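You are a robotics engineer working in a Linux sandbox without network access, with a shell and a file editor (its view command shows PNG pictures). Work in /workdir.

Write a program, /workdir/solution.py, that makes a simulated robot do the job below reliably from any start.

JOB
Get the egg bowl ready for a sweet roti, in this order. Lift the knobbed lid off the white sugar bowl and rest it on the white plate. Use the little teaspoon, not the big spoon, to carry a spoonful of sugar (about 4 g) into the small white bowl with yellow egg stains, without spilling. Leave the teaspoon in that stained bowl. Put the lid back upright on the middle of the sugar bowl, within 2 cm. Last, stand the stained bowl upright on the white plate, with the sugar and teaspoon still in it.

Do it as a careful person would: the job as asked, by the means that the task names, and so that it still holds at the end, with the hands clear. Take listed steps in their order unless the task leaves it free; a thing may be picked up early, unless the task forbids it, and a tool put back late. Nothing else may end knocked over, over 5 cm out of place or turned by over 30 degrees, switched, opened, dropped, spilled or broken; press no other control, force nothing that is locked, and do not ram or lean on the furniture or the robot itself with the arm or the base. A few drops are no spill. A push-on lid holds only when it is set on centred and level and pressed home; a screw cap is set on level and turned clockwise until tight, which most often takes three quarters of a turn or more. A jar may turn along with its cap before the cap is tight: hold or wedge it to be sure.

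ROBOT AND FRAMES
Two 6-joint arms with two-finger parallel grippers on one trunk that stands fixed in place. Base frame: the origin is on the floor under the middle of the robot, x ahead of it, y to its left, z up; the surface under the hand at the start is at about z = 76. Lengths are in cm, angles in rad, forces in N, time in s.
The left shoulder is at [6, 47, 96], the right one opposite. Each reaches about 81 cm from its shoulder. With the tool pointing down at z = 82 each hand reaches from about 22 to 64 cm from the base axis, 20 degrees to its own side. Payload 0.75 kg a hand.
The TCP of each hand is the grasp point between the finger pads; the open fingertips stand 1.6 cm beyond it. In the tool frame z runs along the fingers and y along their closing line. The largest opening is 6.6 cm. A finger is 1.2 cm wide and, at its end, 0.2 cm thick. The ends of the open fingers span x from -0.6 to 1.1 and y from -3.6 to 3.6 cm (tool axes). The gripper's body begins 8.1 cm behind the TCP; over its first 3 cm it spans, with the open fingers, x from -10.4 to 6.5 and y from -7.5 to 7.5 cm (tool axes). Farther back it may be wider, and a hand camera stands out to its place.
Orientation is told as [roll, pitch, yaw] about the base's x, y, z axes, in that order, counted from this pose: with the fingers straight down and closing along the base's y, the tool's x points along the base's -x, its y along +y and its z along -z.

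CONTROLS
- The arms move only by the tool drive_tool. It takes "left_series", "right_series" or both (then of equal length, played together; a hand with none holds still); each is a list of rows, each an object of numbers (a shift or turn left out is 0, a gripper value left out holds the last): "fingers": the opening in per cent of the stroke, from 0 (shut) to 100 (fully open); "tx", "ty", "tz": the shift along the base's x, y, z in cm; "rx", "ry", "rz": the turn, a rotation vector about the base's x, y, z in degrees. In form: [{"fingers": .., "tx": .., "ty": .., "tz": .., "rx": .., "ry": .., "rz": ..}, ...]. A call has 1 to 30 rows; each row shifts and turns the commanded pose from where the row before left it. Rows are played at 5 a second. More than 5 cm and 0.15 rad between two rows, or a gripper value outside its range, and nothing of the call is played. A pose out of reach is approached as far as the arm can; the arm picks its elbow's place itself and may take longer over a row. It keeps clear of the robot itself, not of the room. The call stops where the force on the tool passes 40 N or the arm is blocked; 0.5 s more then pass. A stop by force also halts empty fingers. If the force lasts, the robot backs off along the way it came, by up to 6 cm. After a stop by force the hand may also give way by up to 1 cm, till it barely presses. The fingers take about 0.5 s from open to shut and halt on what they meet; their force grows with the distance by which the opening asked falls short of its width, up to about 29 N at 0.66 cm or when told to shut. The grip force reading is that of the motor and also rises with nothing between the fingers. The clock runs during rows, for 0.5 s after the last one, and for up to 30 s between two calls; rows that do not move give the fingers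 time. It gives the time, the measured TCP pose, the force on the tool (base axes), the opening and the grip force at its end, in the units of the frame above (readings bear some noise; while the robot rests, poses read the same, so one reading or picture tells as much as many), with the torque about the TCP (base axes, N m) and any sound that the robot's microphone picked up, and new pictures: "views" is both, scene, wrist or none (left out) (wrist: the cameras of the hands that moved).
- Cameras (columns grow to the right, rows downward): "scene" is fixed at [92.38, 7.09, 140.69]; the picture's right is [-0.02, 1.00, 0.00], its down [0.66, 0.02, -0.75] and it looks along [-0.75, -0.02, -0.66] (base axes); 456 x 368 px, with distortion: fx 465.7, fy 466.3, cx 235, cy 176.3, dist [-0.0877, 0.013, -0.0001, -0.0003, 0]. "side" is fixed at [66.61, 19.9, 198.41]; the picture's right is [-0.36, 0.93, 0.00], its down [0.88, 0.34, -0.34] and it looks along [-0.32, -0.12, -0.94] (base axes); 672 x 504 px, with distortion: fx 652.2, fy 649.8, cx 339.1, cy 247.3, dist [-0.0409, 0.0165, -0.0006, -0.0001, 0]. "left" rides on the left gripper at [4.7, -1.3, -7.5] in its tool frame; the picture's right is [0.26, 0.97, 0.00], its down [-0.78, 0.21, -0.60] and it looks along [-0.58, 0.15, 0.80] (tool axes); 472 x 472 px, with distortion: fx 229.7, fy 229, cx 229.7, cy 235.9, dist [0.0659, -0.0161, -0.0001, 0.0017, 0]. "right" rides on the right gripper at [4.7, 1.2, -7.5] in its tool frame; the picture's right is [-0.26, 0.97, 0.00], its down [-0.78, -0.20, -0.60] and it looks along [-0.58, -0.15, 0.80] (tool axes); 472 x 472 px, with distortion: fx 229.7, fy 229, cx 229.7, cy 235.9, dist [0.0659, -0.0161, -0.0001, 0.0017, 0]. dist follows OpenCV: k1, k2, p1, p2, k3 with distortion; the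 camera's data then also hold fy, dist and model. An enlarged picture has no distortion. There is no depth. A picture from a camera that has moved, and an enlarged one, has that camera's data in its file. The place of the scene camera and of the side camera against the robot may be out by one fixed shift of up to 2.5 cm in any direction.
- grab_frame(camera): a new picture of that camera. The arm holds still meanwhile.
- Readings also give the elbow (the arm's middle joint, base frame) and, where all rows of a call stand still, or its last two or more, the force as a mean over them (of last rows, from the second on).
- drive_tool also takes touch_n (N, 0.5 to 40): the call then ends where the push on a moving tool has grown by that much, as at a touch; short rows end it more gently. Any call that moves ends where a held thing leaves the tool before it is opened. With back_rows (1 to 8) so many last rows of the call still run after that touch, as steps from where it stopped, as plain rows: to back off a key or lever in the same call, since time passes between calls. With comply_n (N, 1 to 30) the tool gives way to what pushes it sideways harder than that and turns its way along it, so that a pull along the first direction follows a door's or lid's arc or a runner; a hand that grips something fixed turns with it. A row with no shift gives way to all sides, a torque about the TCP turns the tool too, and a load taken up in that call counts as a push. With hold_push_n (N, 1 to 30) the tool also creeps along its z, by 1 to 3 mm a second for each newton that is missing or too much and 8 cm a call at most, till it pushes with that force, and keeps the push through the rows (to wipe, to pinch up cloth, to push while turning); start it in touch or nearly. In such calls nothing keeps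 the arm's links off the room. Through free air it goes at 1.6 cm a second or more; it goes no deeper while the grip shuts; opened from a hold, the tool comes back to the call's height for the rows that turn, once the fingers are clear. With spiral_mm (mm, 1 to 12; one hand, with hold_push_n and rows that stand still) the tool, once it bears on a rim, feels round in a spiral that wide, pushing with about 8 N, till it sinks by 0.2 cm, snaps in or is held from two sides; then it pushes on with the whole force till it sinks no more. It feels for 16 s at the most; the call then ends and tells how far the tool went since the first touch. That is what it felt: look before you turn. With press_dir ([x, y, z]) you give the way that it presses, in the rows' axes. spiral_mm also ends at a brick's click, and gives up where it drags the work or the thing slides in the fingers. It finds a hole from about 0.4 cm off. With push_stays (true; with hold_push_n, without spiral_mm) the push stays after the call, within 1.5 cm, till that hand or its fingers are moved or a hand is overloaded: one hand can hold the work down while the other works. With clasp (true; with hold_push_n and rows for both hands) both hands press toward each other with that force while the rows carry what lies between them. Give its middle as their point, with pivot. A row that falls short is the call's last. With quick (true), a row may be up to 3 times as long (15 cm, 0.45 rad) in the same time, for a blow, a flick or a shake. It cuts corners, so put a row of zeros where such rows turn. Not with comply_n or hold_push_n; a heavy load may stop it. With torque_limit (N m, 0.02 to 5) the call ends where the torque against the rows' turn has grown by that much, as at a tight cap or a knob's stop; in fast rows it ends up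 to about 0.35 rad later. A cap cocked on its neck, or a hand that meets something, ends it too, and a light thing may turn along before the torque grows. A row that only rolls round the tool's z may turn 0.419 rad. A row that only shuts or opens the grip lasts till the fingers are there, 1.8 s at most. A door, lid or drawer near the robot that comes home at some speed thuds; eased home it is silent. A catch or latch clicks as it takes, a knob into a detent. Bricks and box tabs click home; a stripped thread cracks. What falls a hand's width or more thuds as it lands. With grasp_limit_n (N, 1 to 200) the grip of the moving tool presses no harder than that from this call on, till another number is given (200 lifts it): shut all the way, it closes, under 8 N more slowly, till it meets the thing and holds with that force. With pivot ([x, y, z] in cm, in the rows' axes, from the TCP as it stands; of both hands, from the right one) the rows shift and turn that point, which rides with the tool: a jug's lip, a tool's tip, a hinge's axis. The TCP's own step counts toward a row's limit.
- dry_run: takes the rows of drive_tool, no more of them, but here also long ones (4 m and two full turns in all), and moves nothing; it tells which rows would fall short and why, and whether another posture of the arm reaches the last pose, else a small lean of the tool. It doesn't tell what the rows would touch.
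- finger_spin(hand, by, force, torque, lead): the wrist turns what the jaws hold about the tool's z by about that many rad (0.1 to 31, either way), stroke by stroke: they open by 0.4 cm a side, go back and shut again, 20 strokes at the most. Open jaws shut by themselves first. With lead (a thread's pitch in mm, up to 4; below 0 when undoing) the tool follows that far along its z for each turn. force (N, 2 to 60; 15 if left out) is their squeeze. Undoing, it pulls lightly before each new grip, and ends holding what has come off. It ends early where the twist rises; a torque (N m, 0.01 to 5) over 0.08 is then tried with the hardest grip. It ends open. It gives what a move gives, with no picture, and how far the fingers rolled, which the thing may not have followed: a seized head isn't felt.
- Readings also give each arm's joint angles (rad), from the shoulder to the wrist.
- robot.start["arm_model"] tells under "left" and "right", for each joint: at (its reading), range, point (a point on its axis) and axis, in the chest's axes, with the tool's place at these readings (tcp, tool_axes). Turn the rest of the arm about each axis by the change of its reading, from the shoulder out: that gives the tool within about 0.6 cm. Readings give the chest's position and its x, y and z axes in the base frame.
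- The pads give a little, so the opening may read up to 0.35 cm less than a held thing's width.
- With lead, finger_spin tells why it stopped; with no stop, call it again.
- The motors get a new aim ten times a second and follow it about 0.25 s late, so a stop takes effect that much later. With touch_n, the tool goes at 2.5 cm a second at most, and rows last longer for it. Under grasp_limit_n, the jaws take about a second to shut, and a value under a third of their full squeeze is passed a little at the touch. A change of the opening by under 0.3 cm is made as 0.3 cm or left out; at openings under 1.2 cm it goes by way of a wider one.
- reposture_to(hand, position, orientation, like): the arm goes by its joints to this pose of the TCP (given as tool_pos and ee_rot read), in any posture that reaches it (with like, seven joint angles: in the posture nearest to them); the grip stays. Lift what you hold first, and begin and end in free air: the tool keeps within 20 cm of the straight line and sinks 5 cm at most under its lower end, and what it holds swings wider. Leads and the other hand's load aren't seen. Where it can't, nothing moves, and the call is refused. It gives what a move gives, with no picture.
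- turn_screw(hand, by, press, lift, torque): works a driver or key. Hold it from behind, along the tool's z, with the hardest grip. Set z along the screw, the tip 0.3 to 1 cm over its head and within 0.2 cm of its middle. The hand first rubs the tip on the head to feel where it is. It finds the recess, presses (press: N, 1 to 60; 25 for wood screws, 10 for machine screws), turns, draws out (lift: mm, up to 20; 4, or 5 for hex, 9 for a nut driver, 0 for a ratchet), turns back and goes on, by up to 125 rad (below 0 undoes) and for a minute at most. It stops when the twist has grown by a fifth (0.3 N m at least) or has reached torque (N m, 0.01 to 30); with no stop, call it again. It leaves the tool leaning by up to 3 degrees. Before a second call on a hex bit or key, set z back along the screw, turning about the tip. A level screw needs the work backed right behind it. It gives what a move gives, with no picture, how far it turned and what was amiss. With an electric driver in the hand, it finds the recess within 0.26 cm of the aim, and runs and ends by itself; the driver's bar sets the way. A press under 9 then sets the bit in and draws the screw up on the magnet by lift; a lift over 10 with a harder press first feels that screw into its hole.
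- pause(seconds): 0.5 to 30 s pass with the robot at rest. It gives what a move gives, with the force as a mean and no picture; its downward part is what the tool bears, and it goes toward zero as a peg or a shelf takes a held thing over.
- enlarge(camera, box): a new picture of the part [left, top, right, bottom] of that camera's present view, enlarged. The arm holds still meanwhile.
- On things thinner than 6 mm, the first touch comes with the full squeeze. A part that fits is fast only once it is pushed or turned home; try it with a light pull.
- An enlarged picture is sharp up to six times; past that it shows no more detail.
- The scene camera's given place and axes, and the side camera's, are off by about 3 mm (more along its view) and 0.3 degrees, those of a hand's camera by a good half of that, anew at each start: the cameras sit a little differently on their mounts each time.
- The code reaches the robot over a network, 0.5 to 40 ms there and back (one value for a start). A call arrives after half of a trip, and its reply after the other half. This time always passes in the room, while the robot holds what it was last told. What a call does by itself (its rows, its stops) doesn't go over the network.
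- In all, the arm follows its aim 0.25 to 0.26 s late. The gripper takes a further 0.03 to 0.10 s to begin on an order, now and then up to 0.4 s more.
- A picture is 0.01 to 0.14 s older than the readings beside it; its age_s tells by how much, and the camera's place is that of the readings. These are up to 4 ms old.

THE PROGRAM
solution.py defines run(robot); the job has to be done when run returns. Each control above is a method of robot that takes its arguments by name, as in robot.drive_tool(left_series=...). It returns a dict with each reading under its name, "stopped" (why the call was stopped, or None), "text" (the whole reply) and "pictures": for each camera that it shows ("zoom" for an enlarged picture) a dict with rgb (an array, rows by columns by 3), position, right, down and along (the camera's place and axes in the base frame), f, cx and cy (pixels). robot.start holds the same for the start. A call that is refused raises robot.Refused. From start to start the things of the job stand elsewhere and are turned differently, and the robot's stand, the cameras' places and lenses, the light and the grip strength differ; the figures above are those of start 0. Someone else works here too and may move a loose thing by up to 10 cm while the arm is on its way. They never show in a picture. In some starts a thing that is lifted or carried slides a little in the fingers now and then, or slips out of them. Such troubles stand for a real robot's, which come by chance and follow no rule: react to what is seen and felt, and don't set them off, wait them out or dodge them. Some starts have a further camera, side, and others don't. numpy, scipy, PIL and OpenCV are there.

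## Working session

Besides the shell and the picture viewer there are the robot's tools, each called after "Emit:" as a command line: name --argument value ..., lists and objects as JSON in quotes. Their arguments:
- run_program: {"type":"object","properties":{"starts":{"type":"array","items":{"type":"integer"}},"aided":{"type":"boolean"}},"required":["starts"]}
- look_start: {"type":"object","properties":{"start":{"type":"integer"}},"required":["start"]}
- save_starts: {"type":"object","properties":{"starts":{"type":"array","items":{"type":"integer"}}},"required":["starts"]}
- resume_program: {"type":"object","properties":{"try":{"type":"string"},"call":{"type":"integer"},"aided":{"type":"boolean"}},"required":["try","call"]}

Start 0 reads:
t: 0.0
left_tool_pos: [33.35, 12.04, 105.04]
left_ee_rot: [0.01, 0.007, -0.002]
left_wrist_force: [-0.7, -0.2, -0.6]
left_wrist_torque: [-0.02, 0.02, -0.01]
left_gripper_width: 6.6
left_gripper_force: 0.1
left_joint angles: [0.908, 0.307, 0.0, 1.19, 0.0, 1.658, 0.906]
left_elbow: [15.11, 35.42, 122.8]
right_tool_pos: [33.64, -10.93, 100.52]
right_ee_rot: [-0.011, 0.009, 0.002]
right_wrist_force: [0.6, 0.0, 1.2]
right_wrist_torque: [0.03, 0.01, 0.03]
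right_gripper_width: 6.6
right_gripper_force: 0.0
right_joint angles: [0.916, 0.344, 0.0, 1.283, 0.002, 1.527, 0.913]
right_elbow: [15.61, -34.49, 122.2]
chest position: [0.0, -0.0, 95.99]
chest axes: [[1.0, 0.0, 0.0], [0.0, 1.0, 0.0], [0.0, 0.0, 1.0]]
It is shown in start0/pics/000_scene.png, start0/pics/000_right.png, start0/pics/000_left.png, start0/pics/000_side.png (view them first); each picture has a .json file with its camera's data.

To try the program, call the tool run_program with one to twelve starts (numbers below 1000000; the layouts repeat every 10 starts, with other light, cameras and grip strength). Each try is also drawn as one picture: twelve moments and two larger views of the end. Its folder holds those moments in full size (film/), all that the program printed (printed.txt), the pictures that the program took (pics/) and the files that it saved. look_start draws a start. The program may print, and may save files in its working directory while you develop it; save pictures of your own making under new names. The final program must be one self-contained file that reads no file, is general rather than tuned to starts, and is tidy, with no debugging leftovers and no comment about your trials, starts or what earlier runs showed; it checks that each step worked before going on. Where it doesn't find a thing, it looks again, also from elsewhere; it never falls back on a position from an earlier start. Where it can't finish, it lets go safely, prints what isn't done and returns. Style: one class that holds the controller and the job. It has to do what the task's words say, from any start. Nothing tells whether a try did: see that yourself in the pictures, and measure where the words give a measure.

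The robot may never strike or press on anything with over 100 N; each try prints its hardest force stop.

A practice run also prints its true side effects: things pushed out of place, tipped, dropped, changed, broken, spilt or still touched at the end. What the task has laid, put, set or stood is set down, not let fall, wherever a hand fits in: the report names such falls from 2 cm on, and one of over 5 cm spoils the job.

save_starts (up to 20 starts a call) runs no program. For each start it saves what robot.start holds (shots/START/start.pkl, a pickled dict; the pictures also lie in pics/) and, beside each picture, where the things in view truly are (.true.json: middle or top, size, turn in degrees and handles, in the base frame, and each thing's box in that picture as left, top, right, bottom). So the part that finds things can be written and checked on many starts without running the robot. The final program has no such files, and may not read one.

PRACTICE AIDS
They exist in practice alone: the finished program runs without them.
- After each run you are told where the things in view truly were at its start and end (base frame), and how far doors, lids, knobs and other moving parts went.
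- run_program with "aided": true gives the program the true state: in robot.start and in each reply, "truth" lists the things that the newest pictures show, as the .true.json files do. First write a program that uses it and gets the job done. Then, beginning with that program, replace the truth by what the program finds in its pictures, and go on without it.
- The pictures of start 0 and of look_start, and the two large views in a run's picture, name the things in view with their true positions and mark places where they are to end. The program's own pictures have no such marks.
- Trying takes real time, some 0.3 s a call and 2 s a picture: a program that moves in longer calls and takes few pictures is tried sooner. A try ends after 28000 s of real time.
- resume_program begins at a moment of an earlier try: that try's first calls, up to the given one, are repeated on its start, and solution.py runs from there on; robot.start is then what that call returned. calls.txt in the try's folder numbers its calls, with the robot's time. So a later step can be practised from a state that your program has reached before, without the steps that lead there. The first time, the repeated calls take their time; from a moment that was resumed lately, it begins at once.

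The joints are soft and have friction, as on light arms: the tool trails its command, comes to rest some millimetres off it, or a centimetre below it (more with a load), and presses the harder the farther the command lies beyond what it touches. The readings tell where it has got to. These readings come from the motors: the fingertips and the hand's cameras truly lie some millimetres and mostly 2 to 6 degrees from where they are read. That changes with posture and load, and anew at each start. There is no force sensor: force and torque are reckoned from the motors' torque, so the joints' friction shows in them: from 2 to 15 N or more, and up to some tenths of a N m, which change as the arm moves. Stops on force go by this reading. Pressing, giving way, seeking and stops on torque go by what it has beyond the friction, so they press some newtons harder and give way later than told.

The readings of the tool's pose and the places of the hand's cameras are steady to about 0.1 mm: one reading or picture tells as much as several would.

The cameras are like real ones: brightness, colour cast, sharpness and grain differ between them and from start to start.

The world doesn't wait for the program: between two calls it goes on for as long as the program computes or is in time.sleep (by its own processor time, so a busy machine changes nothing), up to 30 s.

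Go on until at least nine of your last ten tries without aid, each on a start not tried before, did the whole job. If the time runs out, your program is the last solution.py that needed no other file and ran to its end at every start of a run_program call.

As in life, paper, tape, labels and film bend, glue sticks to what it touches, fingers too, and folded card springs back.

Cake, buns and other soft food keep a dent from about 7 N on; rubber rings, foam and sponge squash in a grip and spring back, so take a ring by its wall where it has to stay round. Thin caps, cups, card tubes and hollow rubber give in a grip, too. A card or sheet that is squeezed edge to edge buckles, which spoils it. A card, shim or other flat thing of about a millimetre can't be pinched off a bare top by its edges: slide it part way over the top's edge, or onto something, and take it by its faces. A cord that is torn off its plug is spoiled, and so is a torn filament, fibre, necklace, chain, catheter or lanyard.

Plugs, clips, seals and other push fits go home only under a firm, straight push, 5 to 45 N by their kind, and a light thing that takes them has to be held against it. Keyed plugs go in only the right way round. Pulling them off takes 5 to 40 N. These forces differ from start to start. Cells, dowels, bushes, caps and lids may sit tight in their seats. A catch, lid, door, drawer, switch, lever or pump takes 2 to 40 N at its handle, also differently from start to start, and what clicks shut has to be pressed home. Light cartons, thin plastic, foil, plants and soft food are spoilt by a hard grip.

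```bash
cd /workdir; ls -laR . | head -60; nproc; free -g; python3 -V; pip list 2>/dev/null | head -80
```

```text
.:
total 16
drwxr-xr-x  4 agent agent 4096 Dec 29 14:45 .
drwxr-xr-x 22 root  root  4096 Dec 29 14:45 ..
drwxr-xr-x  2 agent agent 4096 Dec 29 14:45 pics
drwxr-xr-x  3 agent agent 4096 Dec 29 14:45 start0

./pics:
total 8
drwxr-xr-x 2 agent agent 4096 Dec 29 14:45 .
drwxr-xr-x 4 agent agent 4096 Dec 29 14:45 ..

./start0:
total 12
drwxr-xr-x 3 agent agent 4096 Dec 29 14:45 .
drwxr-xr-x 4 agent agent 4096 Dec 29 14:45 ..
drwxr-xr-x 2 agent agent 4096 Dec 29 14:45 pics

./start0/pics:
total 1364
drwxr-xr-x 2 agent agent   4096 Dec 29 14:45 .
drwxr-xr-x 3 agent agent   4096 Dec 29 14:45 ..
-rw-r--r-- 1 agent agent    270 Jan  1  1970 000_left.json
-rw-r--r-- 1 agent agent 330231 Jan  1  1970 000_left.png
-rw-r--r-- 1 agent agent    277 Jan  1  1970 000_right.json
-rw-r--r-- 1 agent agent 307810 Jan  1  1970 000_right.png
-rw-r--r-- 1 agent agent    274 Jan  1  1970 000_scene.json
-rw-r--r-- 1 agent agent 218345 Jan  1  1970 000_scene.png
-rw-r--r-- 1 agent agent    275 Jan  1  1970 000_side.json
-rw-r--r-- 1 agent agent 507407 Jan  1  1970 000_side.png
2
               total        used        free      shared  buff/cache   available
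Mem:               3           0           3           0           0           3
Swap:              0           0           0
Python 3.13.15
```

View /workdir/start0/pics/000_scene.png

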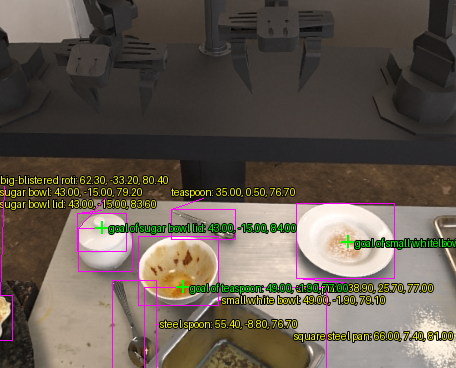

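View /workdir/start0/pics/000_side.png

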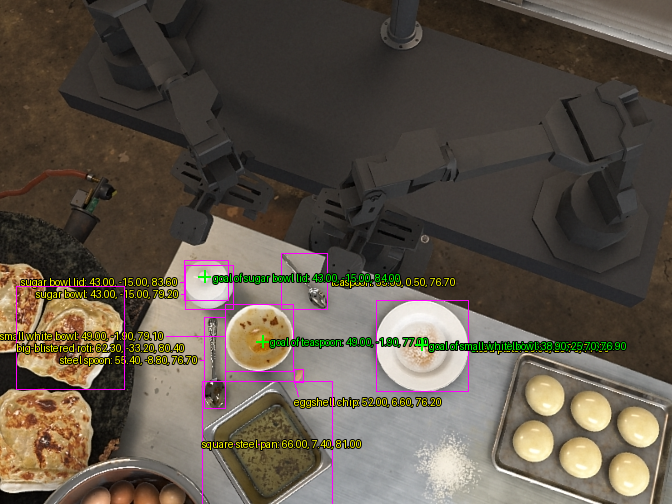

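View /workdir/start0/pics/000_left.png

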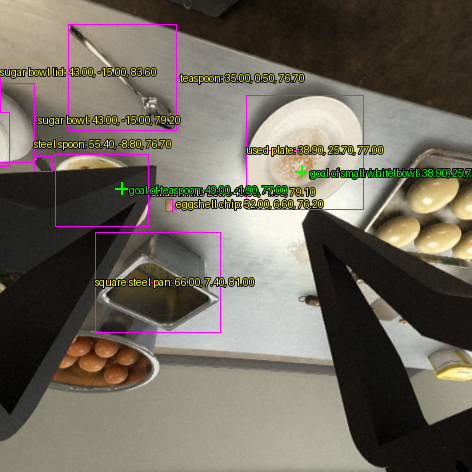

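View /workdir/start0/pics/000_right.png

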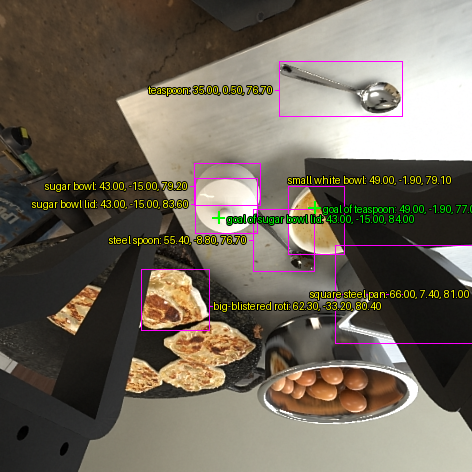

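Emit:
save_starts --starts '[0,1,2,3,4,5,6,7,8,9,10,11,12,13,14,15,16,17,18,19]'

```text
shots/0: start.pkl, pics/000_scene.true.json, pics/000_right.true.json, pics/000_left.true.json, pics/000_side.true.json
shots/1: start.pkl, pics/000_scene.true.json, pics/000_right.true.json, pics/000_left.true.json, pics/000_side.true.json
shots/2: start.pkl, pics/000_scene.true.json, pics/000_right.true.json, pics/000_left.true.json, pics/000_side.true.json
shots/3: start.pkl, pics/000_scene.true.json, pics/000_right.true.json, pics/000_left.true.json, pics/000_side.true.json
shots/4: start.pkl, pics/000_scene.true.json, pics/000_right.true.json, pics/000_left.true.json, pics/000_side.true.json
shots/5: start.pkl, pics/000_scene.true.json, pics/000_right.true.json, pics/000_left.true.json, pics/000_side.true.json
shots/6: start.pkl, pics/000_scene.true.json, pics/000_right.true.json, pics/000_left.true.json, pics/000_side.true.json
shots/7: start.pkl, pics/000_scene.true.json, pics/000_right.true.json, pics/000_left.true.json, pics/000_side.true.json
shots/8: start.pkl, pics/000_scene.true.json, pics/000_right.true.json, pics/000_left.true.json, pics/000_side.true.json
shots/9: start.pkl, pics/000_scene.true.json, pics/000_right.true.json, pics/000_left.true.json, pics/000_side.true.json
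shots/10: start.pkl, pics/000_scene.true.json, pics/000_right.true.json, pics/000_left.true.json, pics/000_side.true.json
shots/11: start.pkl, pics/000_scene.true.json, pics/000_right.true.json, pics/000_left.true.json, pics/000_side.true.json
shots/12: start.pkl, pics/000_scene.true.json, pics/000_right.true.json, pics/000_left.true.json, pics/000_side.true.json
shots/13: start.pkl, pics/000_scene.true.json, pics/000_right.true.json, pics/000_left.true.json, pics/000_side.true.json
shots/14: start.pkl, pics/000_scene.true.json, pics/000_right.true.json, pics/000_left.true.json, pics/000_side.true.json
shots/15: start.pkl, pics/000_scene.true.json, pics/000_right.true.json, pics/000_left.true.json, pics/000_side.true.json
shots/16: start.pkl, pics/000_scene.true.json, pics/000_right.true.json, pics/000_left.true.json, pics/000_side.true.json
shots/17: start.pkl, pics/000_scene.true.json, pics/000_right.true.json, pics/000_left.true.json, pics/000_side.true.json
shots/18: start.pkl, pics/000_scene.true.json, pics/000_right.true.json, pics/000_left.true.json, pics/000_side.true.json
shots/19: start.pkl, pics/000_scene.true.json, pics/000_right.true.json, pics/000_left.true.json, pics/000_side.true.json
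```

```bash
cd /workdir; cat start0/pics/*.json; python3 -c "
import numpy, scipy, cv2, PIL; print(numpy.__version__, scipy.__version__, cv2.__version__, PIL.__version__)
import pkgutil; print([m.name for m in pkgutil.iter_modules() if not m.name.startswith('_')][-400:])"; which gcc g++ cc
```

```text
{"position": [28.71, 10.65, 112.53], "right": [-0.2551, 0.9668, 0.011], "down": [0.78, 0.1991, 0.5934], "along": [0.5715, 0.16, -0.8049], "f": 229.7, "cx": 229.7, "cy": 235.9, "fy": 229.0, "dist": [0.0659, -0.0161, -0.0001, 0.0017, 0], "model": "radial", "age_s": 0.018}{"position": [28.93, -9.64, 108.16], "right": [0.2531, 0.9674, -0.0135], "down": [0.7814, -0.1962, 0.5923], "along": [0.5703, -0.1605, -0.8056], "f": 229.7, "cx": 229.7, "cy": 235.9, "fy": 229.0, "dist": [0.0659, -0.0161, -0.0001, 0.0017, 0], "model": "radial", "age_s": 0.025}{"position": [92.38, 7.09, 140.69], "right": [-0.0233, 0.9997, 0.0], "down": [0.6591, 0.0154, -0.7519], "along": [-0.7517, -0.0175, -0.6593], "f": 465.7, "cx": 235.0, "cy": 176.3, "fy": 466.3, "dist": [-0.0877, 0.013, -0.0001, -0.0003, 0], "model": "radial", "age_s": 0.111}{"position": [66.61, 19.9, 198.41], "right": [-0.3645, 0.9312, 0.0], "down": [0.8759, 0.3429, -0.3394], "along": [-0.3161, -0.1237, -0.9406], "f": 652.2, "cx": 339.1, "cy": 247.3, "fy": 649.8, "dist": [-0.0409, 0.0165, -0.0006, -0.0001, 0], "model": "radial", "age_s": 0.071}2.3.5 1.16.1 4.12.0 12.3.0
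['cv2', 'robot_link', 'abc', 'antigravity', 'argparse', 'ast', 'asyncio', 'base64', 'bdb', 'bisect', 'bz2', 'cProfile', 'calendar', 'cmd', 'code', 'codecs', 'codeop', 'collections', 'colorsys', 'compileall', 'concurrent', 'configparser', 'contextlib', 'contextvars', 'copy', 'copyreg', 'csv', 'ctypes', 'curses', 'dataclasses', 'datetime', 'dbm', 'decimal', 'difflib', 'dis', 'doctest', 'email', 'encodings', 'ensurepip', 'enum', 'filecmp', 'fileinput', 'fnmatch', 'fractions', 'ftplib', 'functools', 'genericpath', 'getopt', 'getpass', 'gettext', 'glob', 'graphlib', 'gzip', 'hashlib', 'heapq', 'hmac', 'html', 'http', 'idlelib', 'imaplib', 'importlib', 'inspect', 'io', 'ipaddress', 'json', 'keyword', 'linecache', 'locale', 'logging', 'lzma', 'mailbox', 'mimetypes', 'modulefinder', 'multiprocessing', 'netrc', 'ntpath', 'nturl2path', 'numbers', 'opcode', 'operator', 'optparse', 'os', 'pathlib', 'pdb', 'pickle', 'pickletools', 'pkgutil', 'platform', 'plistlib', 'poplib', 'posixpath', 'pprint', 'profile', 'pstats', 'pty', 'py_compile', 'pyclbr', 'pydoc', 'pydoc_data', 'queue', 'quopri', 'random', 're', 'reprlib', 'rlcompleter', 'runpy', 'sched', 'secrets', 'selectors', 'shelve', 'shlex', 'shutil', 'signal', 'site', 'smtplib', 'socket', 'socketserver', 'sqlite3', 'sre_compile', 'sre_constants', 'sre_parse', 'ssl', 'stat', 'statistics', 'string', 'stringprep', 'struct', 'subprocess', 'symtable', 'sysconfig', 'tabnanny', 'tarfile', 'tempfile', 'test', 'textwrap', 'this', 'threading', 'timeit', 'tkinter', 'token', 'tokenize', 'tomllib', 'trace', 'traceback', 'tracemalloc', 'tty', 'turtle', 'turtledemo', 'types', 'typing', 'unittest', 'urllib', 'uuid', 'venv', 'warnings', 'wave', 'weakref', 'webbrowser', 'wsgiref', 'xml', 'xmlrpc', 'zipapp', 'zipfile', 'zipimport', 'zoneinfo', 'array',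 'binascii', 'cmath', 'fcntl', 'grp', 'math', 'mmap', 'pyexpat', 'readline', 'resource', 'select', 'syslog', 'termios', 'unicodedata', 'xxlimited', 'xxlimited_35', 'xxsubtype', 'zlib', 'OpenGL', 'PIL', 'absl', 'etils', 'fsspec', 'glfw', 'importlib_resources', 'mujoco', 'numpy', 'scipy', 'typing_extensions', 'zipp']which: no gcc in (/usr/local/sbin:/usr/local/bin:/usr/sbin:/usr/bin:/sbin:/bin)
which: no g++ in (/usr/local/sbin:/usr/local/bin:/usr/sbin:/usr/bin:/sbin:/bin)
which: no cc in (/usr/local/sbin:/usr/local/bin:/usr/sbin:/usr/bin:/sbin:/bin)
```

```bash
cd /workdir; ls shots/0 shots/0/pics; cat shots/0/pics/000_side.true.json; echo; python3 -c "
import pickle
s=pickle.load(open('shots/0/start.pkl','rb'))
for k,v in s.items():
    if k=='pictures':
        for c,p in v.items(): print(c,{a:(b if a!='rgb' else b.shape) for a,b in p.items()})
    else: print(k,':',v)
"
```

```text
shots/0:
pics
start.pkl

shots/0/pics:
000_left.json
000_left.png
000_left.true.json
000_right.json
000_right.png
000_right.true.json
000_scene.json
000_scene.png
000_scene.true.json
000_side.json
000_side.png
000_side.true.json
{"time_s": 0.0, "things": [{"name": "sugar bowl lid", "centre": [43.0, -15.0, 83.6], "size": [7.8, 7.8, 3.6], "yaw": 90.0, "tilt": 0, "foot_top_z": [81.8, 85.4], "handles": [[43.0, -15.0, 85.0]], "box": [184, 260, 228, 300]}, {"name": "used plate", "centre": [38.9, 25.7, 77.0], "size": [17.0, 16.7, 2.0], "yaw": 125.0, "tilt": 0, "foot_top_z": [76.0, 78.0], "box": [376, 300, 468, 391]}, {"name": "teaspoon", "centre": [35.0, 0.5, 76.7], "size": [14.0, 2.9, 1.4], "yaw": 59.0, "tilt": 0, "foot_top_z": [76.0, 77.4], "handles": [[34.0, -1.2, 76.7]], "box": [281, 253, 327, 309]}, {"name": "sugar bowl", "centre": [43.0, -15.0, 79.2], "size": [8.9, 8.9, 6.5], "yaw": 90.0, "tilt":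 0, "foot_top_z": [76.0, 82.5], "box": [185, 265, 233, 309]}, {"name": "small white bowl", "centre": [49.0, -1.9, 79.1], "size": [12.1, 11.8, 6.1], "yaw": 90.0, "tilt": 0, "foot_top_z": [76.0, 82.1], "box": [225, 304, 293, 371]}, {"name": "steel spoon", "centre": [55.4, -8.8, 76.7], "size": [17.0, 3.8, 1.4], "yaw": 27.0, "tilt": 0, "foot_top_z": [76.0, 77.4], "box": [204, 317, 225, 408]}, {"name": "eggshell chip", "centre": [52.0, 6.6, 76.2], "size": [1.2, 2.4, 0.4], "yaw": 90.0, "tilt": 0, "foot_top_z": [76.0, 76.5], "box": [294, 369, 303, 382]}, {"name": "square steel pan", "centre": [66.0, 7.4, 81.0], "size": [16.9, 15.3, 10.0], "yaw": 56.0, "tilt": 0, "foot_top_z": [76.0, 86.0], "box": [202, 381, 332, 508]}, {"name": "big-blistered roti", "centre": [62.3, -33.2, 80.4], "corners": [[54.7, -27.8, 79.5], [57.4, -41.0, 79.8], [68.4, -41.1, 79.9], [68.3, -27.3, 79.9]], "top_z": 81.9, "box": [16, 286, 124, 389]}]}
stopped : None
text : t: 0.0
left_tool_pos: [33.35, 12.04, 105.04]
left_ee_rot: [0.01, 0.007, -0.002]
left_wrist_force: [-0.7, -0.2, -0.6]
left_wrist_torque: [-0.02, 0.02, -0.01]
left_gripper_width: 6.6
left_gripper_force: 0.1
left_joint angles: [0.908, 0.307, 0.0, 1.19, 0.0, 1.658, 0.906]
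left_elbow: [15.11, 35.42, 122.8]
right_tool_pos: [33.64, -10.93, 100.52]
right_ee_rot: [-0.011, 0.009, 0.002]
right_wrist_force: [0.6, 0.0, 1.2]
right_wrist_torque: [0.03, 0.01, 0.03]
right_gripper_width: 6.6
right_gripper_force: 0.0
right_joint angles: [0.916, 0.344, 0.0, 1.283, 0.002, 1.527, 0.913]
right_elbow: [15.61, -34.49, 122.2]
chest position: [0.0, -0.0, 95.99]
chest axes: [[1.0, 0.0, 0.0], [0.0, 1.0, 0.0], [0.0, 0.0, 1.0]]
t : 0.0
left_tool_pos : [33.35, 12.04, 105.04]
left_ee_rot : [0.01, 0.007, -0.002]
left_wrist_force : [-0.7, -0.2, -0.6]
left_wrist_torque : [-0.02, 0.02, -0.01]
left_gripper_width : 6.6
left_gripper_force : 0.1
left_joint angles : [0.908, 0.307, 0.0, 1.19, 0.0, 1.658, 0.906]
left_elbow : [15.11, 35.42, 122.8]
right_tool_pos : [33.64, -10.93, 100.52]
right_ee_rot : [-0.011, 0.009, 0.002]
right_wrist_force : [0.6, 0.0, 1.2]
right_wrist_torque : [0.03, 0.01, 0.03]
right_gripper_width : 6.6
right_gripper_force : 0.0
right_joint angles : [0.916, 0.344, 0.0, 1.283, 0.002, 1.527, 0.913]
right_elbow : [15.61, -34.49, 122.2]
chest position : [0.0, -0.0, 95.99]
chest axes : [[1.0, 0.0, 0.0], [0.0, 1.0, 0.0], [0.0, 0.0, 1.0]]
scene {'position': array([ 92.38,   7.09, 140.69]), 'right': array([-0.0233,  0.9997,  0.    ]), 'down': array([ 0.6591,  0.0154, -0.7519]), 'along': array([-0.7517, -0.0175, -0.6593]), 'f': 465.7, 'cx': 235.0, 'cy': 176.3, 'fy': 466.3, 'dist': array([-0.0877,  0.013 , -0.0001, -0.0003,  0.    ]), 'model': 'radial', 'age_s': 0.111, 'rgb': (368, 456, 3)}
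right {'position': array([ 28.93,  -9.64, 108.16]), 'right': array([ 0.2531,  0.9674, -0.0135]), 'down': array([ 0.7814, -0.1962,  0.5923]), 'along': array([ 0.5703, -0.1605, -0.8056]), 'f': 229.7, 'cx': 229.7, 'cy': 235.9, 'fy': 229.0, 'dist': array([ 0.0659, -0.0161, -0.0001,  0.0017,  0.    ]), 'model': 'radial', 'age_s': 0.025, 'rgb': (472, 472, 3)}
left {'position': array([ 28.71,  10.65, 112.53]), 'right': array([-0.2551,  0.9668,  0.011 ]), 'down': array([0.78  , 0.1991, 0.5934]), 'along': array([ 0.5715,  0.16  , -0.8049]), 'f': 229.7, 'cx': 229.7, 'cy': 235.9, 'fy': 229.0, 'dist': array([ 0.0659, -0.0161, -0.0001,  0.0017,  0.    ]), 'model': 'radial', 'age_s': 0.018, 'rgb': (472, 472, 3)}
side {'position': array([ 66.61,  19.9 , 198.41]), 'right': array([-0.3645,  0.9312,  0.    ]), 'down': array([ 0.8759,  0.3429, -0.3394]), 'along': array([-0.3161, -0.1237, -0.9406]), 'f': 652.2, 'cx': 339.1, 'cy': 247.3, 'fy': 649.8, 'dist': array([-0.0409,  0.0165, -0.0006, -0.0001,  0.    ]), 'model': 'radial', 'age_s': 0.071, 'rgb': (504, 672, 3)}
arm_model : {'left': {'at': [0.90757, 0.30648, 0.0, 1.19101, -0.0007, 1.65754, 0.90548], 'range': [[-3.05433, 3.05433], [-1.81514, 1.22173], [0.0, 0.0], [0.03491, 3.10669], [-3.05433, 3.05433], [-1.8326, 2.19911], [-3.05433, 3.05433]], 'point': [[6.0, 47.0, -4.8], [6.0, 47.0, 0.0], [6.0, 47.0, 0.0], [15.07, 35.39, 26.8], [27.35, 19.68, 28.27], [33.49, 11.82, 29.0], [33.41, 11.93, 18.53]], 'axis': [[0.0, 0.0, -1.0], [0.788, 0.6157, 0.0], [0.0, 0.0, 0.0], [0.788, 0.6157, 0.0], [-0.614, 0.7859, -0.0732], [0.788, 0.6157, 0.0007], [0.0077, -0.011, 0.9999]], 'slides': [False, False, False, False, False, False, False], 'tcp': [33.35, 12.04, 9.03], 'tool_axes': [[-1.0, 0.0012, 0.0069], [0.0013, 0.9999, 0.011], [-0.0069, 0.011, -0.9999]]},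 'right': {'at': [0.91665, 0.34453, 0.0, 1.28352, 0.00105, 1.52734, 0.91333], 'range': [[-3.05433, 3.05433], [-1.81514, 1.22173], [0.0, 0.0], [0.03491, 3.10669], [-3.05433, 3.05433], [-1.8326, 2.19911], [-3.05433, 3.05433]], 'point': [[6.0, -47.0, -4.81], [6.0, -47.0, 0.0], [6.0, -47.0, 0.0], [15.58, -34.51, 26.22], [27.73, -18.66, 25.08], [33.8, -10.74, 24.51], [33.7, -10.85, 14.03]], 'axis': [[0.0, 0.0, 1.0], [-0.7936, 0.6084, 0.0], [0.0, 0.0, 0.0], [-0.7936, 0.6084, 0.0], [0.6074, 0.7923, -0.0573], [-0.7936, 0.6085, 0.0011], [-0.0094, -0.0104, -0.9999]], 'slides': [False, False, False, False, False, False, False], 'tcp': [33.62, -10.95, 4.53], 'tool_axes': [[-1.0, -0.0025, 0.0086], [-0.0026, 0.9999, -0.0104], [-0.0086, -0.0104, -0.9999]]}}
```

```bash
cd /workdir; cat > tab.py <<'E'
import json,glob,pickle
for i in range(20):
    d={}
    for f in glob.glob(f'shots/{i}/pics/*.true.json'):
        j=json.load(open(f))
        things=j if isinstance(j,list) else j.get('things',j)
        for t in things: d[t['name']]=t
    s=pickle.load(open(f'shots/{i}/start.pkl','rb'))
    print(i,s['left_tool_pos'],s['right_tool_pos'],s['pictures']['scene']['position'], s['pictures'].get('side',{}).get('position'))
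    for n,t in sorted(d.items()):
        print('    ',{k:v for k,v in t.items() if k not in('box',)})
E
python3 tab.py | head -50
```

```text
0 [33.35, 12.04, 105.04] [33.64, -10.93, 100.52] [ 92.38   7.09 140.69] [ 66.61  19.9  198.41]
     {'name': 'big-blistered roti', 'centre': [62.3, -33.2, 80.4], 'corners': [[54.7, -27.8, 79.5], [57.4, -41.0, 79.8], [68.4, -41.1, 79.9], [68.3, -27.3, 79.9]], 'top_z': 81.9}
     {'name': 'eggshell chip', 'centre': [52.0, 6.6, 76.2], 'size': [1.2, 2.4, 0.4], 'yaw': 90.0, 'tilt': 0, 'foot_top_z': [76.0, 76.5]}
     {'name': 'small white bowl', 'centre': [49.0, -1.9, 79.1], 'size': [12.1, 11.8, 6.1], 'yaw': 90.0, 'tilt': 0, 'foot_top_z': [76.0, 82.1]}
     {'name': 'square steel pan', 'centre': [66.0, 7.4, 81.0], 'size': [16.9, 15.3, 10.0], 'yaw': 56.0, 'tilt': 0, 'foot_top_z': [76.0, 86.0]}
     {'name': 'steel spoon', 'centre': [55.4, -8.8, 76.7], 'size': [17.0, 3.8, 1.4], 'yaw': 27.0, 'tilt': 0, 'foot_top_z': [76.0, 77.4]}
     {'name': 'sugar bowl', 'centre': [43.0, -15.0, 79.2], 'size': [8.9, 8.9, 6.5], 'yaw': 90.0, 'tilt': 0, 'foot_top_z': [76.0, 82.5]}
     {'name': 'sugar bowl lid', 'centre': [43.0, -15.0, 83.6], 'size': [7.8, 7.8, 3.6], 'yaw': 90.0, 'tilt': 0, 'foot_top_z': [81.8, 85.4], 'handles': [[43.0, -15.0, 85.0]]}
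     {'name': 'teaspoon', 'centre': [35.0, 0.5, 76.7], 'size': [14.0, 2.9, 1.4], 'yaw': 59.0, 'tilt': 0, 'foot_top_z': [76.0, 77.4], 'handles': [[34.0, -1.2, 76.7]]}
     {'name': 'used plate', 'centre': [38.9, 25.7, 77.0], 'size': [17.0, 16.7, 2.0], 'yaw': 125.0, 'tilt': 0, 'foot_top_z': [76.0, 78.0]}
1 [31.49, 16.3, 110.17] [33.35, -11.82, 102.67] [ 65.65  46.8  152.26] [ 52.82  12.31 201.81]
     {'name': 'big-blistered roti', 'centre': [67.3, -28.2, 80.4], 'corners': [[59.7, -22.8, 79.5], [62.4, -36.0, 79.8], [73.4, -36.1, 79.9], [73.3, -22.3, 79.9]], 'top_z': 81.9}
     {'name': 'eggshell chip', 'centre': [57.0, 11.6, 76.2], 'size': [1.2, 2.4, 0.4], 'yaw': 90.0, 'tilt': 0, 'foot_top_z': [76.0, 76.5]}
     {'name': 'small white bowl', 'centre': [54.0, 3.1, 79.1], 'size': [12.1, 11.8, 6.1], 'yaw': 90.0, 'tilt': 0, 'foot_top_z': [76.0, 82.1]}
     {'name': 'steel spoon', 'centre': [60.4, -3.8, 76.7], 'size': [17.0, 3.8, 1.4], 'yaw': 27.0, 'tilt': 0, 'foot_top_z': [76.0, 77.4]}
     {'name': 'sugar bowl', 'centre': [48.0, -10.0, 79.2], 'size': [8.9, 8.9, 6.5], 'yaw': 90.0, 'tilt': 0, 'foot_top_z': [76.0, 82.5]}
     {'name': 'sugar bowl lid', 'centre': [48.0, -10.0, 83.6], 'size': [7.8, 7.8, 3.6], 'yaw': 90.0, 'tilt': 0, 'foot_top_z': [81.8, 85.4], 'handles': [[48.0, -10.0, 85.0]]}
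     {'name': 'teaspoon', 'centre': [38.1, -0.5, 76.7], 'size': [14.0, 2.9, 1.4], 'yaw': 75.0, 'tilt': 0, 'foot_top_z': [76.0, 77.4], 'handles': [[37.6, -2.4, 76.7]]}
     {'name': 'used plate', 'centre': [45.2, 27.2, 77.0], 'size': [17.0, 16.7, 2.0], 'yaw': 10.0, 'tilt': 0, 'foot_top_z': [76.0, 78.0]}
2 [32.79, 13.44, 105.13] [36.24, -20.9, 104.77] [ 93.91   7.8  135.3 ] [ -7.28 -14.75 193.64]
     {'name': 'big-blistered roti', 'centre': [62.3, -33.2, 80.4], 'corners': [[54.7, -27.8, 79.5], [57.4, -41.0, 79.8], [68.4, -41.1, 79.9], [68.3, -27.3, 79.9]], 'top_z': 81.9}
     {'name': 'eggshell chip', 'centre': [52.0, 6.6, 76.2], 'size': [1.2, 2.4, 0.4], 'yaw': 90.0, 'tilt': 0, 'foot_top_z': [76.0, 76.5]}
     {'name': 'small white bowl', 'centre': [49.0, -1.9, 79.1], 'size': [12.1, 11.8, 6.1], 'yaw': 90.0, 'tilt': 0, 'foot_top_z': [76.0, 82.1]}
     {'name': 'square steel pan', 'centre': [66.0, 7.4, 81.0], 'size': [16.9, 15.3, 10.0], 'yaw': 56.0, 'tilt': 0, 'foot_top_z': [76.0, 86.0]}
     {'name': 'steel spoon', 'centre': [55.4, -8.8, 76.7], 'size': [17.0, 3.8, 1.4], 'yaw': 27.0, 'tilt': 0, 'foot_top_z': [76.0, 77.4]}
     {'name': 'sugar bowl', 'centre': [43.0, -15.0, 79.2], 'size': [8.9, 8.9, 6.5], 'yaw': 90.0, 'tilt': 0, 'foot_top_z': [76.0, 82.5]}
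     {'name': 'sugar bowl lid', 'centre': [43.0, -15.0, 83.6], 'size': [7.8, 7.8, 3.6], 'yaw': 90.0, 'tilt': 0, 'foot_top_z': [81.8, 85.4], 'handles': [[43.0, -15.0, 85.0]]}
     {'name': 'teaspoon', 'centre': [33.5, -11.4, 76.7], 'size': [14.0, 2.9, 1.4], 'yaw': 86.0, 'tilt': 0, 'foot_top_z': [76.0, 77.4], 'handles': [[33.4, -13.3, 76.7]]}
     {'name': 'used plate', 'centre': [36.1, 25.2, 77.0], 'size': [17.0, 16.7, 2.0], 'yaw': -77.0, 'tilt': 0, 'foot_top_z': [76.0, 78.0]}
3 [31.72, 15.88, 104.27] [36.62, -20.22, 103.66] [ 91.99  29.44 129.77] [ 47.87   6.06 166.13]
     {'name': 'big-blistered roti', 'centre': [62.3, -33.2, 80.4], 'corners': [[54.7, -27.8, 79.5], [57.4, -41.0, 79.8], [68.4, -41.1, 79.9], [68.3, -27.3, 79.9]], 'top_z': 81.9}
     {'name': 'dough ball', 'centre': [39.5, 49.1, 78.1], 'corners': [[36.1, 49.1, 78.1], [39.3, 45.7, 78.1], [43.0, 49.4, 78.1], [39.6, 52.6, 78.1]], 'top_z': 79.9}
     {'name': 'eggshell chip', 'centre': [52.0, 6.6, 76.2], 'size': [1.2, 2.4, 0.4], 'yaw': 90.0, 'tilt': 0, 'foot_top_z': [76.0, 76.5]}
     {'name': 'small white bowl', 'centre': [49.0, -1.9, 79.1], 'size': [12.1, 11.8, 6.1], 'yaw': 90.0, 'tilt': 0, 'foot_top_z': [76.0, 82.1]}
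     {'name': 'square steel pan', 'centre': [66.0, 7.4, 81.0], 'size': [16.9, 15.3, 10.0], 'yaw': 56.0, 'tilt': 0, 'foot_top_z': [76.0, 86.0]}
     {'name': 'steel spoon', 'centre': [55.4, -8.8, 76.7], 'size': [17.0, 3.8, 1.4], 'yaw': 27.0, 'tilt': 0, 'foot_top_z': [76.0, 77.4]}
     {'name': 'sugar bowl', 'centre': [43.0, -15.0, 79.2], 'size': [8.9, 8.9, 6.5], 'yaw': 90.0, 'tilt': 0, 'foot_top_z': [76.0, 82.5]}
     {'name': 'sugar bowl lid', 'centre': [43.0, -15.0, 83.6], 'size': [7.8, 7.8, 3.6], 'yaw': 90.0, 'tilt': 0, 'foot_top_z': [81.8, 85.4], 'handles': [[43.0, -15.0, 85.0]]}
     {'name': 'teaspoon', 'centre': [32.7, -1.9, 76.7], 'size': [14.0, 2.9, 1.4], 'yaw': -124.0, 'tilt': 0, 'foot_top_z': [76.0, 77.4], 'handles': [[33.8, -0.3, 76.7]]}
     {'name': 'used plate', 'centre': [41.7, 22.0, 77.0], 'size': [17.0, 16.7, 2.0], 'yaw': 166.0, 'tilt': 0, 'foot_top_z': [76.0, 78.0]}
4 [27.78, 8.43, 106.69] [42.93, -35.79, 103.02] [ 64.9  -42.03 153.59] [ 34.52   7.24 203.87]
     {'name': 'big-blistered roti', 'centre': [62.3, -38.2, 80.4], 'corners': [[54.7, -32.8, 79.5], [57.4, -46.0, 79.8], [68.4, -46.1, 79.9], [68.3, -32.3, 79.9]], 'top_z': 81.9}
     {'name': 'dark-freckled roti', 'centre': [61.7, -54.7, 80.3], 'corners': [[53.2, -50.0, 80.4], [56.2, -62.8, 80.5], [69.8, -60.7, 80.6], [66.6, -46.4, 80.5]], 'top_z': 81.5}
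     {'name': 'eggshell chip', 'centre': [52.0, 1.6, 76.2], 'size': [1.2, 2.4, 0.4], 'yaw': 90.0, 'tilt': 0, 'foot_top_z': [76.0, 76.5]}
     {'name': 'fried dough scrap', 'centre': [76.6, -23.1, 79.8], 'size': [2.5, 5.2, 0.7], 'yaw': 90.0, 'tilt': 0, 'foot_top_z': [79.5, 80.2]}
     {'name': 'gas knob', 'centre': [29.3, -54.3, 66.0], 'handles': [[29.3, -54.0, 66.0]], 'moves': 'turns', 'axis': [0.0, 1.0, 0.0], 'pivot': [29.3, -55.2, 66.0], 'now': 0.0, 'shut_open': [0.0, 150.0]}
     {'name': 'iron griddle', 'centre': [75.8, -55.3, 78.8], 'size': [64.9, 65.9, 2.1], 'yaw': 90.0, 'tilt': 0, 'foot_top_z': [77.7, 79.9], 'handles': [[103.1, -29.3, 78.8], [48.5, -81.3, 78.8]]}
     {'name': 'large square roti', 'centre': [79.0, -34.6, 80.3], 'corners': [[69.9, -32.4, 80.1], [74.4, -44.9, 80.2], [87.4, -38.4, 80.0], [80.9, -24.9, 80.3]], 'top_z': 81.6}
     {'name': 'small white bowl', 'centre': [49.0, -6.9, 79.1], 'size': [12.1, 11.8, 6.1], 'yaw': 90.0, 'tilt': 0, 'foot_top_z': [76.0, 82.1]}
     {'name': 'steel spoon', 'centre': [55.4, -13.8, 76.7], 'size': [17.0, 3.8, 1.4], 'yaw': 27.0, 'tilt': 0, 'foot_top_z': [76.0, 77.4]}Traceback (most recent call last):
  File "/workdir/tab.py", line 11, in <module>
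    print('    ',{k:v for k,v in t.items() if k not in('box',)})
    ~~~~~^^^^^^^^^^^^^^^^^^^^^^^^^^^^^^^^^^^^^^^^^^^^^^^^^^^^^^^
BrokenPipeError: [Errno 32] Broken pipe
```

```bash
cd /workdir; cat > tab.py <<'E'
import json,glob,pickle,sys
import numpy as np
for i in sorted(int(p.split('/')[1]) for p in glob.glob('shots/*')):
    d={}
    for f in glob.glob(f'shots/{i}/pics/*.true.json'):
        j=json.load(open(f))
        for t in j['things']: d[t['name']]=t
    s=pickle.load(open(f'shots/{i}/start.pkl','rb'))
    print(i,'L',s['left_tool_pos'],'R',s['right_tool_pos'],'sc',s['pictures']['scene']['position'],s['pictures']['scene']['rgb'].shape, 'side',s['pictures'].get('side',{}).get('position'), s['chest position'], s['arm_model']['left']['point'][1])
    print('    ',' | '.join(f"{n[:9]} {d[n]['centre'][:2]} {d[n]['yaw']:.0f}" for n in ['sugar bowl','small white bowl','teaspoon','used plate','steel spoon'] if n in d), d.get('teaspoon',{}).get('handles'), [d[n]['size'] for n in ['sugar bowl','small white bowl','teaspoon','used plate'] if n in d] if i in (0,10,13) else '')
E
python3 tab.py
python3 - <<'E'
from PIL import Image
for cam in ['scene','side']:
    ims=[]
    for i in range(10):
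        try: ims.append(Image.open(f'/workdir/shots/{i}/pics/000_{cam}.png'))
        except: ims.append(Image.new('RGB',(10,10)))
    print([im.size for im in ims])
    W=480;H=380
    m=Image.new('RGB',(W*4,H*3))
    for k,im in enumerate(ims):
        im=im.copy(); im.thumbnail((W,H)); m.paste(im,((k%4)*W,(k//4)*H))
    m.save(f'/workdir/pics/m_{cam}.png')
E
```

```text
0 L [33.35, 12.04, 105.04] R [33.64, -10.93, 100.52] sc [ 92.38   7.09 140.69] (368, 456, 3) side [ 66.61  19.9  198.41] [0.0, -0.0, 95.99] [6.0, 47.0, 0.0]
     sugar bow [43.0, -15.0] 90 | small whi [49.0, -1.9] 90 | teaspoon [35.0, 0.5] 59 | used plat [38.9, 25.7] 125 | steel spo [55.4, -8.8] 27 [[34.0, -1.2, 76.7]] [[8.9, 8.9, 6.5], [12.1, 11.8, 6.1], [14.0, 2.9, 1.4], [17.0, 16.7, 2.0]]
1 L [31.49, 16.3, 110.17] R [33.35, -11.82, 102.67] sc [ 65.65  46.8  152.26] (368, 456, 3) side [ 52.82  12.31 201.81] [-0.0, 0.0, 96.01] [6.0, 47.0, 0.0]
     sugar bow [48.0, -10.0] 90 | small whi [54.0, 3.1] 90 | teaspoon [38.1, -0.5] 75 | used plat [45.2, 27.2] 10 | steel spo [60.4, -3.8] 27 [[37.6, -2.4, 76.7]] 
2 L [32.79, 13.44, 105.13] R [36.24, -20.9, 104.77] sc [ 93.91   7.8  135.3 ] (368, 456, 3) side [ -7.28 -14.75 193.64] [0.02, 0.01, 96.0] [6.0, 47.0, 0.0]
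     sugar bow [43.0, -15.0] 90 | small whi [49.0, -1.9] 90 | teaspoon [33.5, -11.4] 86 | used plat [36.1, 25.2] -77 | steel spo [55.4, -8.8] 27 [[33.4, -13.3, 76.7]] 
3 L [31.72, 15.88, 104.27] R [36.62, -20.22, 103.66] sc [ 91.99  29.44 129.77] (368, 456, 3) side [ 47.87   6.06 166.13] [0.01, 0.0, 96.01] [6.0, 47.0, 0.0]
     sugar bow [43.0, -15.0] 90 | small whi [49.0, -1.9] 90 | teaspoon [32.7, -1.9] -124 | used plat [41.7, 22.0] 166 | steel spo [55.4, -8.8] 27 [[33.8, -0.3, 76.7]] 
4 L [27.78, 8.43, 106.69] R [42.93, -35.79, 103.02] sc [ 64.9  -42.03 153.59] (368, 456, 3) side [ 34.52   7.24 203.87] [-0.01, -0.02, 96.01] [6.0, 47.0, 0.0]
     sugar bow [43.0, -20.0] 90 | small whi [49.0, -6.9] 90 | teaspoon [34.7, -15.9] -94 | used plat [35.1, 12.2] -92 | steel spo [55.4, -13.8] 27 [[34.8, -14.0, 76.7]] 
5 L [29.62, 19.51, 113.09] R [33.97, -9.9, 100.5] sc [ 64.27 -42.52 136.54] (368, 456, 3) side [ 56.78  31.4  166.84] [0.01, -0.01, 96.02] [6.0, 47.0, 0.0]
     sugar bow [43.0, -10.0] 90 | small whi [49.0, 3.1] 90 | teaspoon [33.3, 8.3] 85 | used plat [39.5, 32.4] -36 | steel spo [55.4, -3.8] 27 [[33.1, 6.4, 76.7]] 
6 L [27.54, 9.12, 106.07] R [27.33, -9.72, 108.47] sc [ 59.31 -52.93 129.03] (368, 456, 3) side [ 58.15  14.17 163.34] [-0.01, -0.0, 96.0] [6.0, 47.0, 0.0]
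     sugar bow [43.0, -15.0] 90 | small whi [49.0, -1.9] 90 | teaspoon [32.3, -0.3] 86 | used plat [41.3, 22.6] 150 | steel spo [55.4, -8.8] 27 [[32.2, -2.2, 76.7]] 
7 L [27.06, 10.47, 106.64] R [26.92, -10.76, 107.74] sc [ 44.79 -39.74 150.17] (368, 456, 3) side [ 33.61  25.3  199.96] [-0.01, 0.0, 95.99] [6.0, 47.0, 0.0]
     sugar bow [43.0, -15.0] 90 | small whi [49.0, -1.9] 90 | teaspoon [33.2, -2.1] 125 | used plat [40.0, 20.4] -175 | steel spo [55.4, -8.8] 27 [[34.3, -3.7, 76.7]] 
8 L [33.51, 11.47, 100.6] R [26.58, -11.69, 107.87] sc [ 71.32  49.05 131.34] (368, 456, 3) side [ 27.58  23.7  197.83] [0.01, 0.0, 96.01] [6.0, 47.0, 0.0]
     sugar bow [43.0, -15.0] 90 | small whi [49.0, -1.9] 90 | teaspoon [32.2, -8.3] -60 | used plat [40.7, 16.3] -5 | steel spo [55.4, -8.8] 27 [[31.2, -6.6, 76.7]] 
9 L [32.19, 14.72, 100.62] R [33.31, -11.98, 100.52] sc [ 78.24  45.55 134.32] (368, 456, 3) side [ 41.77  13.03 201.51] [-0.01, -0.01, 96.01] [6.0, 47.0, 0.0]
     sugar bow [43.0, -15.0] 90 | small whi [49.0, -1.9] 90 | teaspoon [33.6, -1.9] 121 | used plat [36.8, 21.5] -95 | steel spo [55.4, -8.8] 27 [[34.6, -3.6, 76.7]] 
10 L [27.41, 9.64, 107.98] R [32.94, -12.94, 100.58] sc [ 80.33  15.29 152.37] (368, 456, 3) side [ 44.47   5.31 203.52] [-0.0, -0.01, 96.02] [6.0, 47.0, 0.0]
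     sugar bow [43.0, -15.0] 90 | small whi [49.0, -1.9] 90 | teaspoon [35.0, 0.5] 59 | used plat [38.9, 25.7] 125 | steel spo [55.4, -8.8] 27 [[34.0, -1.2, 76.7]] [[8.9, 8.9, 6.5], [12.1, 11.8, 6.1], [14.0, 2.9, 1.4], [17.0, 16.7, 2.0]]
11 L [29.62, 19.46, 111.13] R [34.65, -69.57, 105.86] sc [ 66.03 -95.21 144.19] (368, 456, 3) side [ 49.08 -28.99 190.44] [-0.01, -0.01, 95.99] [6.0, 47.0, 0.0]
     sugar bow [48.0, -10.0] 90 | small whi [54.0, 3.1] 90 | teaspoon [38.1, -0.5] 75 | used plat [45.2, 27.2] 10 [[37.6, -2.4, 76.7]] 
12 L [32.93, 13.04, 103.42] R [37.92, -17.6, 100.6] sc [ 87.06  26.35 141.55] (368, 456, 3) side [  5.98  16.54 163.79] [-0.0, 0.0, 95.99] [6.0, 47.0, 0.0]
     sugar bow [43.0, -15.0] 90 | small whi [49.0, -1.9] 90 | teaspoon [33.5, -11.4] 86 | used plat [36.1, 25.2] -77 | steel spo [55.4, -8.8] 27 [[33.4, -13.3, 76.7]] 
13 L [27.83, 8.22, 105.39] R [32.38, -14.42, 106.54] sc [ 77.99  -4.96 150.24] (368, 456, 3) side [ 44.2    8.71 202.27] [-0.01, 0.0, 95.99] [6.0, 47.0, 0.0]
     sugar bow [43.0, -15.0] 90 | small whi [49.0, -1.9] 90 | teaspoon [32.7, -1.9] -124 | used plat [41.7, 22.0] 166 | steel spo [55.4, -8.8] 27 [[33.8, -0.3, 76.7]] [[8.9, 8.9, 6.5], [12.1, 11.8, 6.1], [14.0, 2.9, 1.4], [17.0, 16.7, 2.0]]
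14 L [33.87, 10.38, 100.55] R [30.51, -18.04, 109.81] sc [ 66.24 -54.06 130.9 ] (368, 456, 3) side [ 48.87  16.27 161.8 ] [-0.01, -0.0, 96.01] [6.0, 47.0, 0.0]
     sugar bow [43.0, -20.0] 90 | small whi [49.0, -6.9] 90 | teaspoon [34.7, -15.9] -94 | used plat [35.1, 12.2] -92 | steel spo [55.4, -13.8] 27 [[34.8, -14.0, 76.7]] 
15 L [36.14, 21.04, 103.52] R [27.94, -7.75, 108.2] sc [ 63.43 -40.22 137.3 ] (368, 456, 3) side [ 59.64  27.03 164.21] [0.03, -0.02, 96.01] [6.0, 47.0, 0.0]
     sugar bow [43.0, -10.0] 90 | small whi [49.0, 3.1] 90 | teaspoon [33.3, 8.3] 85 | used plat [39.5, 32.4] -36 | steel spo [55.4, -3.8] 27 [[33.1, 6.4, 76.7]] 
16 L [31.52, 16.21, 106.37] R [26.41, -12.05, 108.32] sc [ 75.62  48.02 138.68] (368, 456, 3) side [ 32.32  15.11 168.22] [0.01, 0.01, 95.99] [6.0, 47.0, 0.0]
     sugar bow [43.0, -15.0] 90 | small whi [49.0, -1.9] 90 | teaspoon [32.3, -0.3] 86 | used plat [41.3, 22.6] 150 | steel spo [55.4, -8.8] 27 [[32.2, -2.2, 76.7]] 
17 L [31.53, 16.23, 110.05] R [31.53, -16.14, 104.08] sc [ 68.33  31.68 151.43] (368, 456, 3) side [  3.94   7.91 162.26] [0.01, 0.01, 95.99] [6.0, 47.0, 0.0]
     sugar bow [43.0, -15.0] 90 | small whi [49.0, -1.9] 90 | teaspoon [33.2, -2.1] 125 | used plat [40.0, 20.4] -175 | steel spo [55.4, -8.8] 27 [[34.3, -3.7, 76.7]] 
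18 L [32.32, 14.44, 100.65] R [30.59, -17.86, 110.83] sc [110.85  12.51 165.33] (368, 456, 3) side [ 34.59  21.85 163.36] [0.01, -0.01, 95.99] [6.0, 47.0, 0.0]
     sugar bow [43.0, -15.0] 90 | small whi [49.0, -1.9] 90 | teaspoon [32.2, -8.3] -60 | used plat [40.7, 16.3] -5 | steel spo [55.4, -8.8] 27 [[31.2, -6.6, 76.7]] 
19 L [31.69, 15.82, 108.95] R [26.08, -12.69, 108.56] sc [ 51.34 -51.96 135.33] (368, 456, 3) side [  6.02  21.1  161.14] [0.02, -0.01, 96.01] [6.0, 47.0, 0.0]
     sugar bow [43.0, -15.0] 90 | small whi [49.0, -1.9] 90 | teaspoon [33.6, -1.9] 121 | used plat [36.8, 21.5] -95 | steel spo [55.4, -8.8] 27 [[34.6, -3.6, 76.7]] 
[(456, 368), (456, 368), (456, 368), (456, 368), (456, 368), (456, 368), (456, 368), (456, 368), (456, 368), (456, 368)]
[(672, 504), (672, 504), (672, 504), (672, 504), (672, 504), (672, 504), (672, 504), (672, 504), (672, 504), (672, 504)]
```

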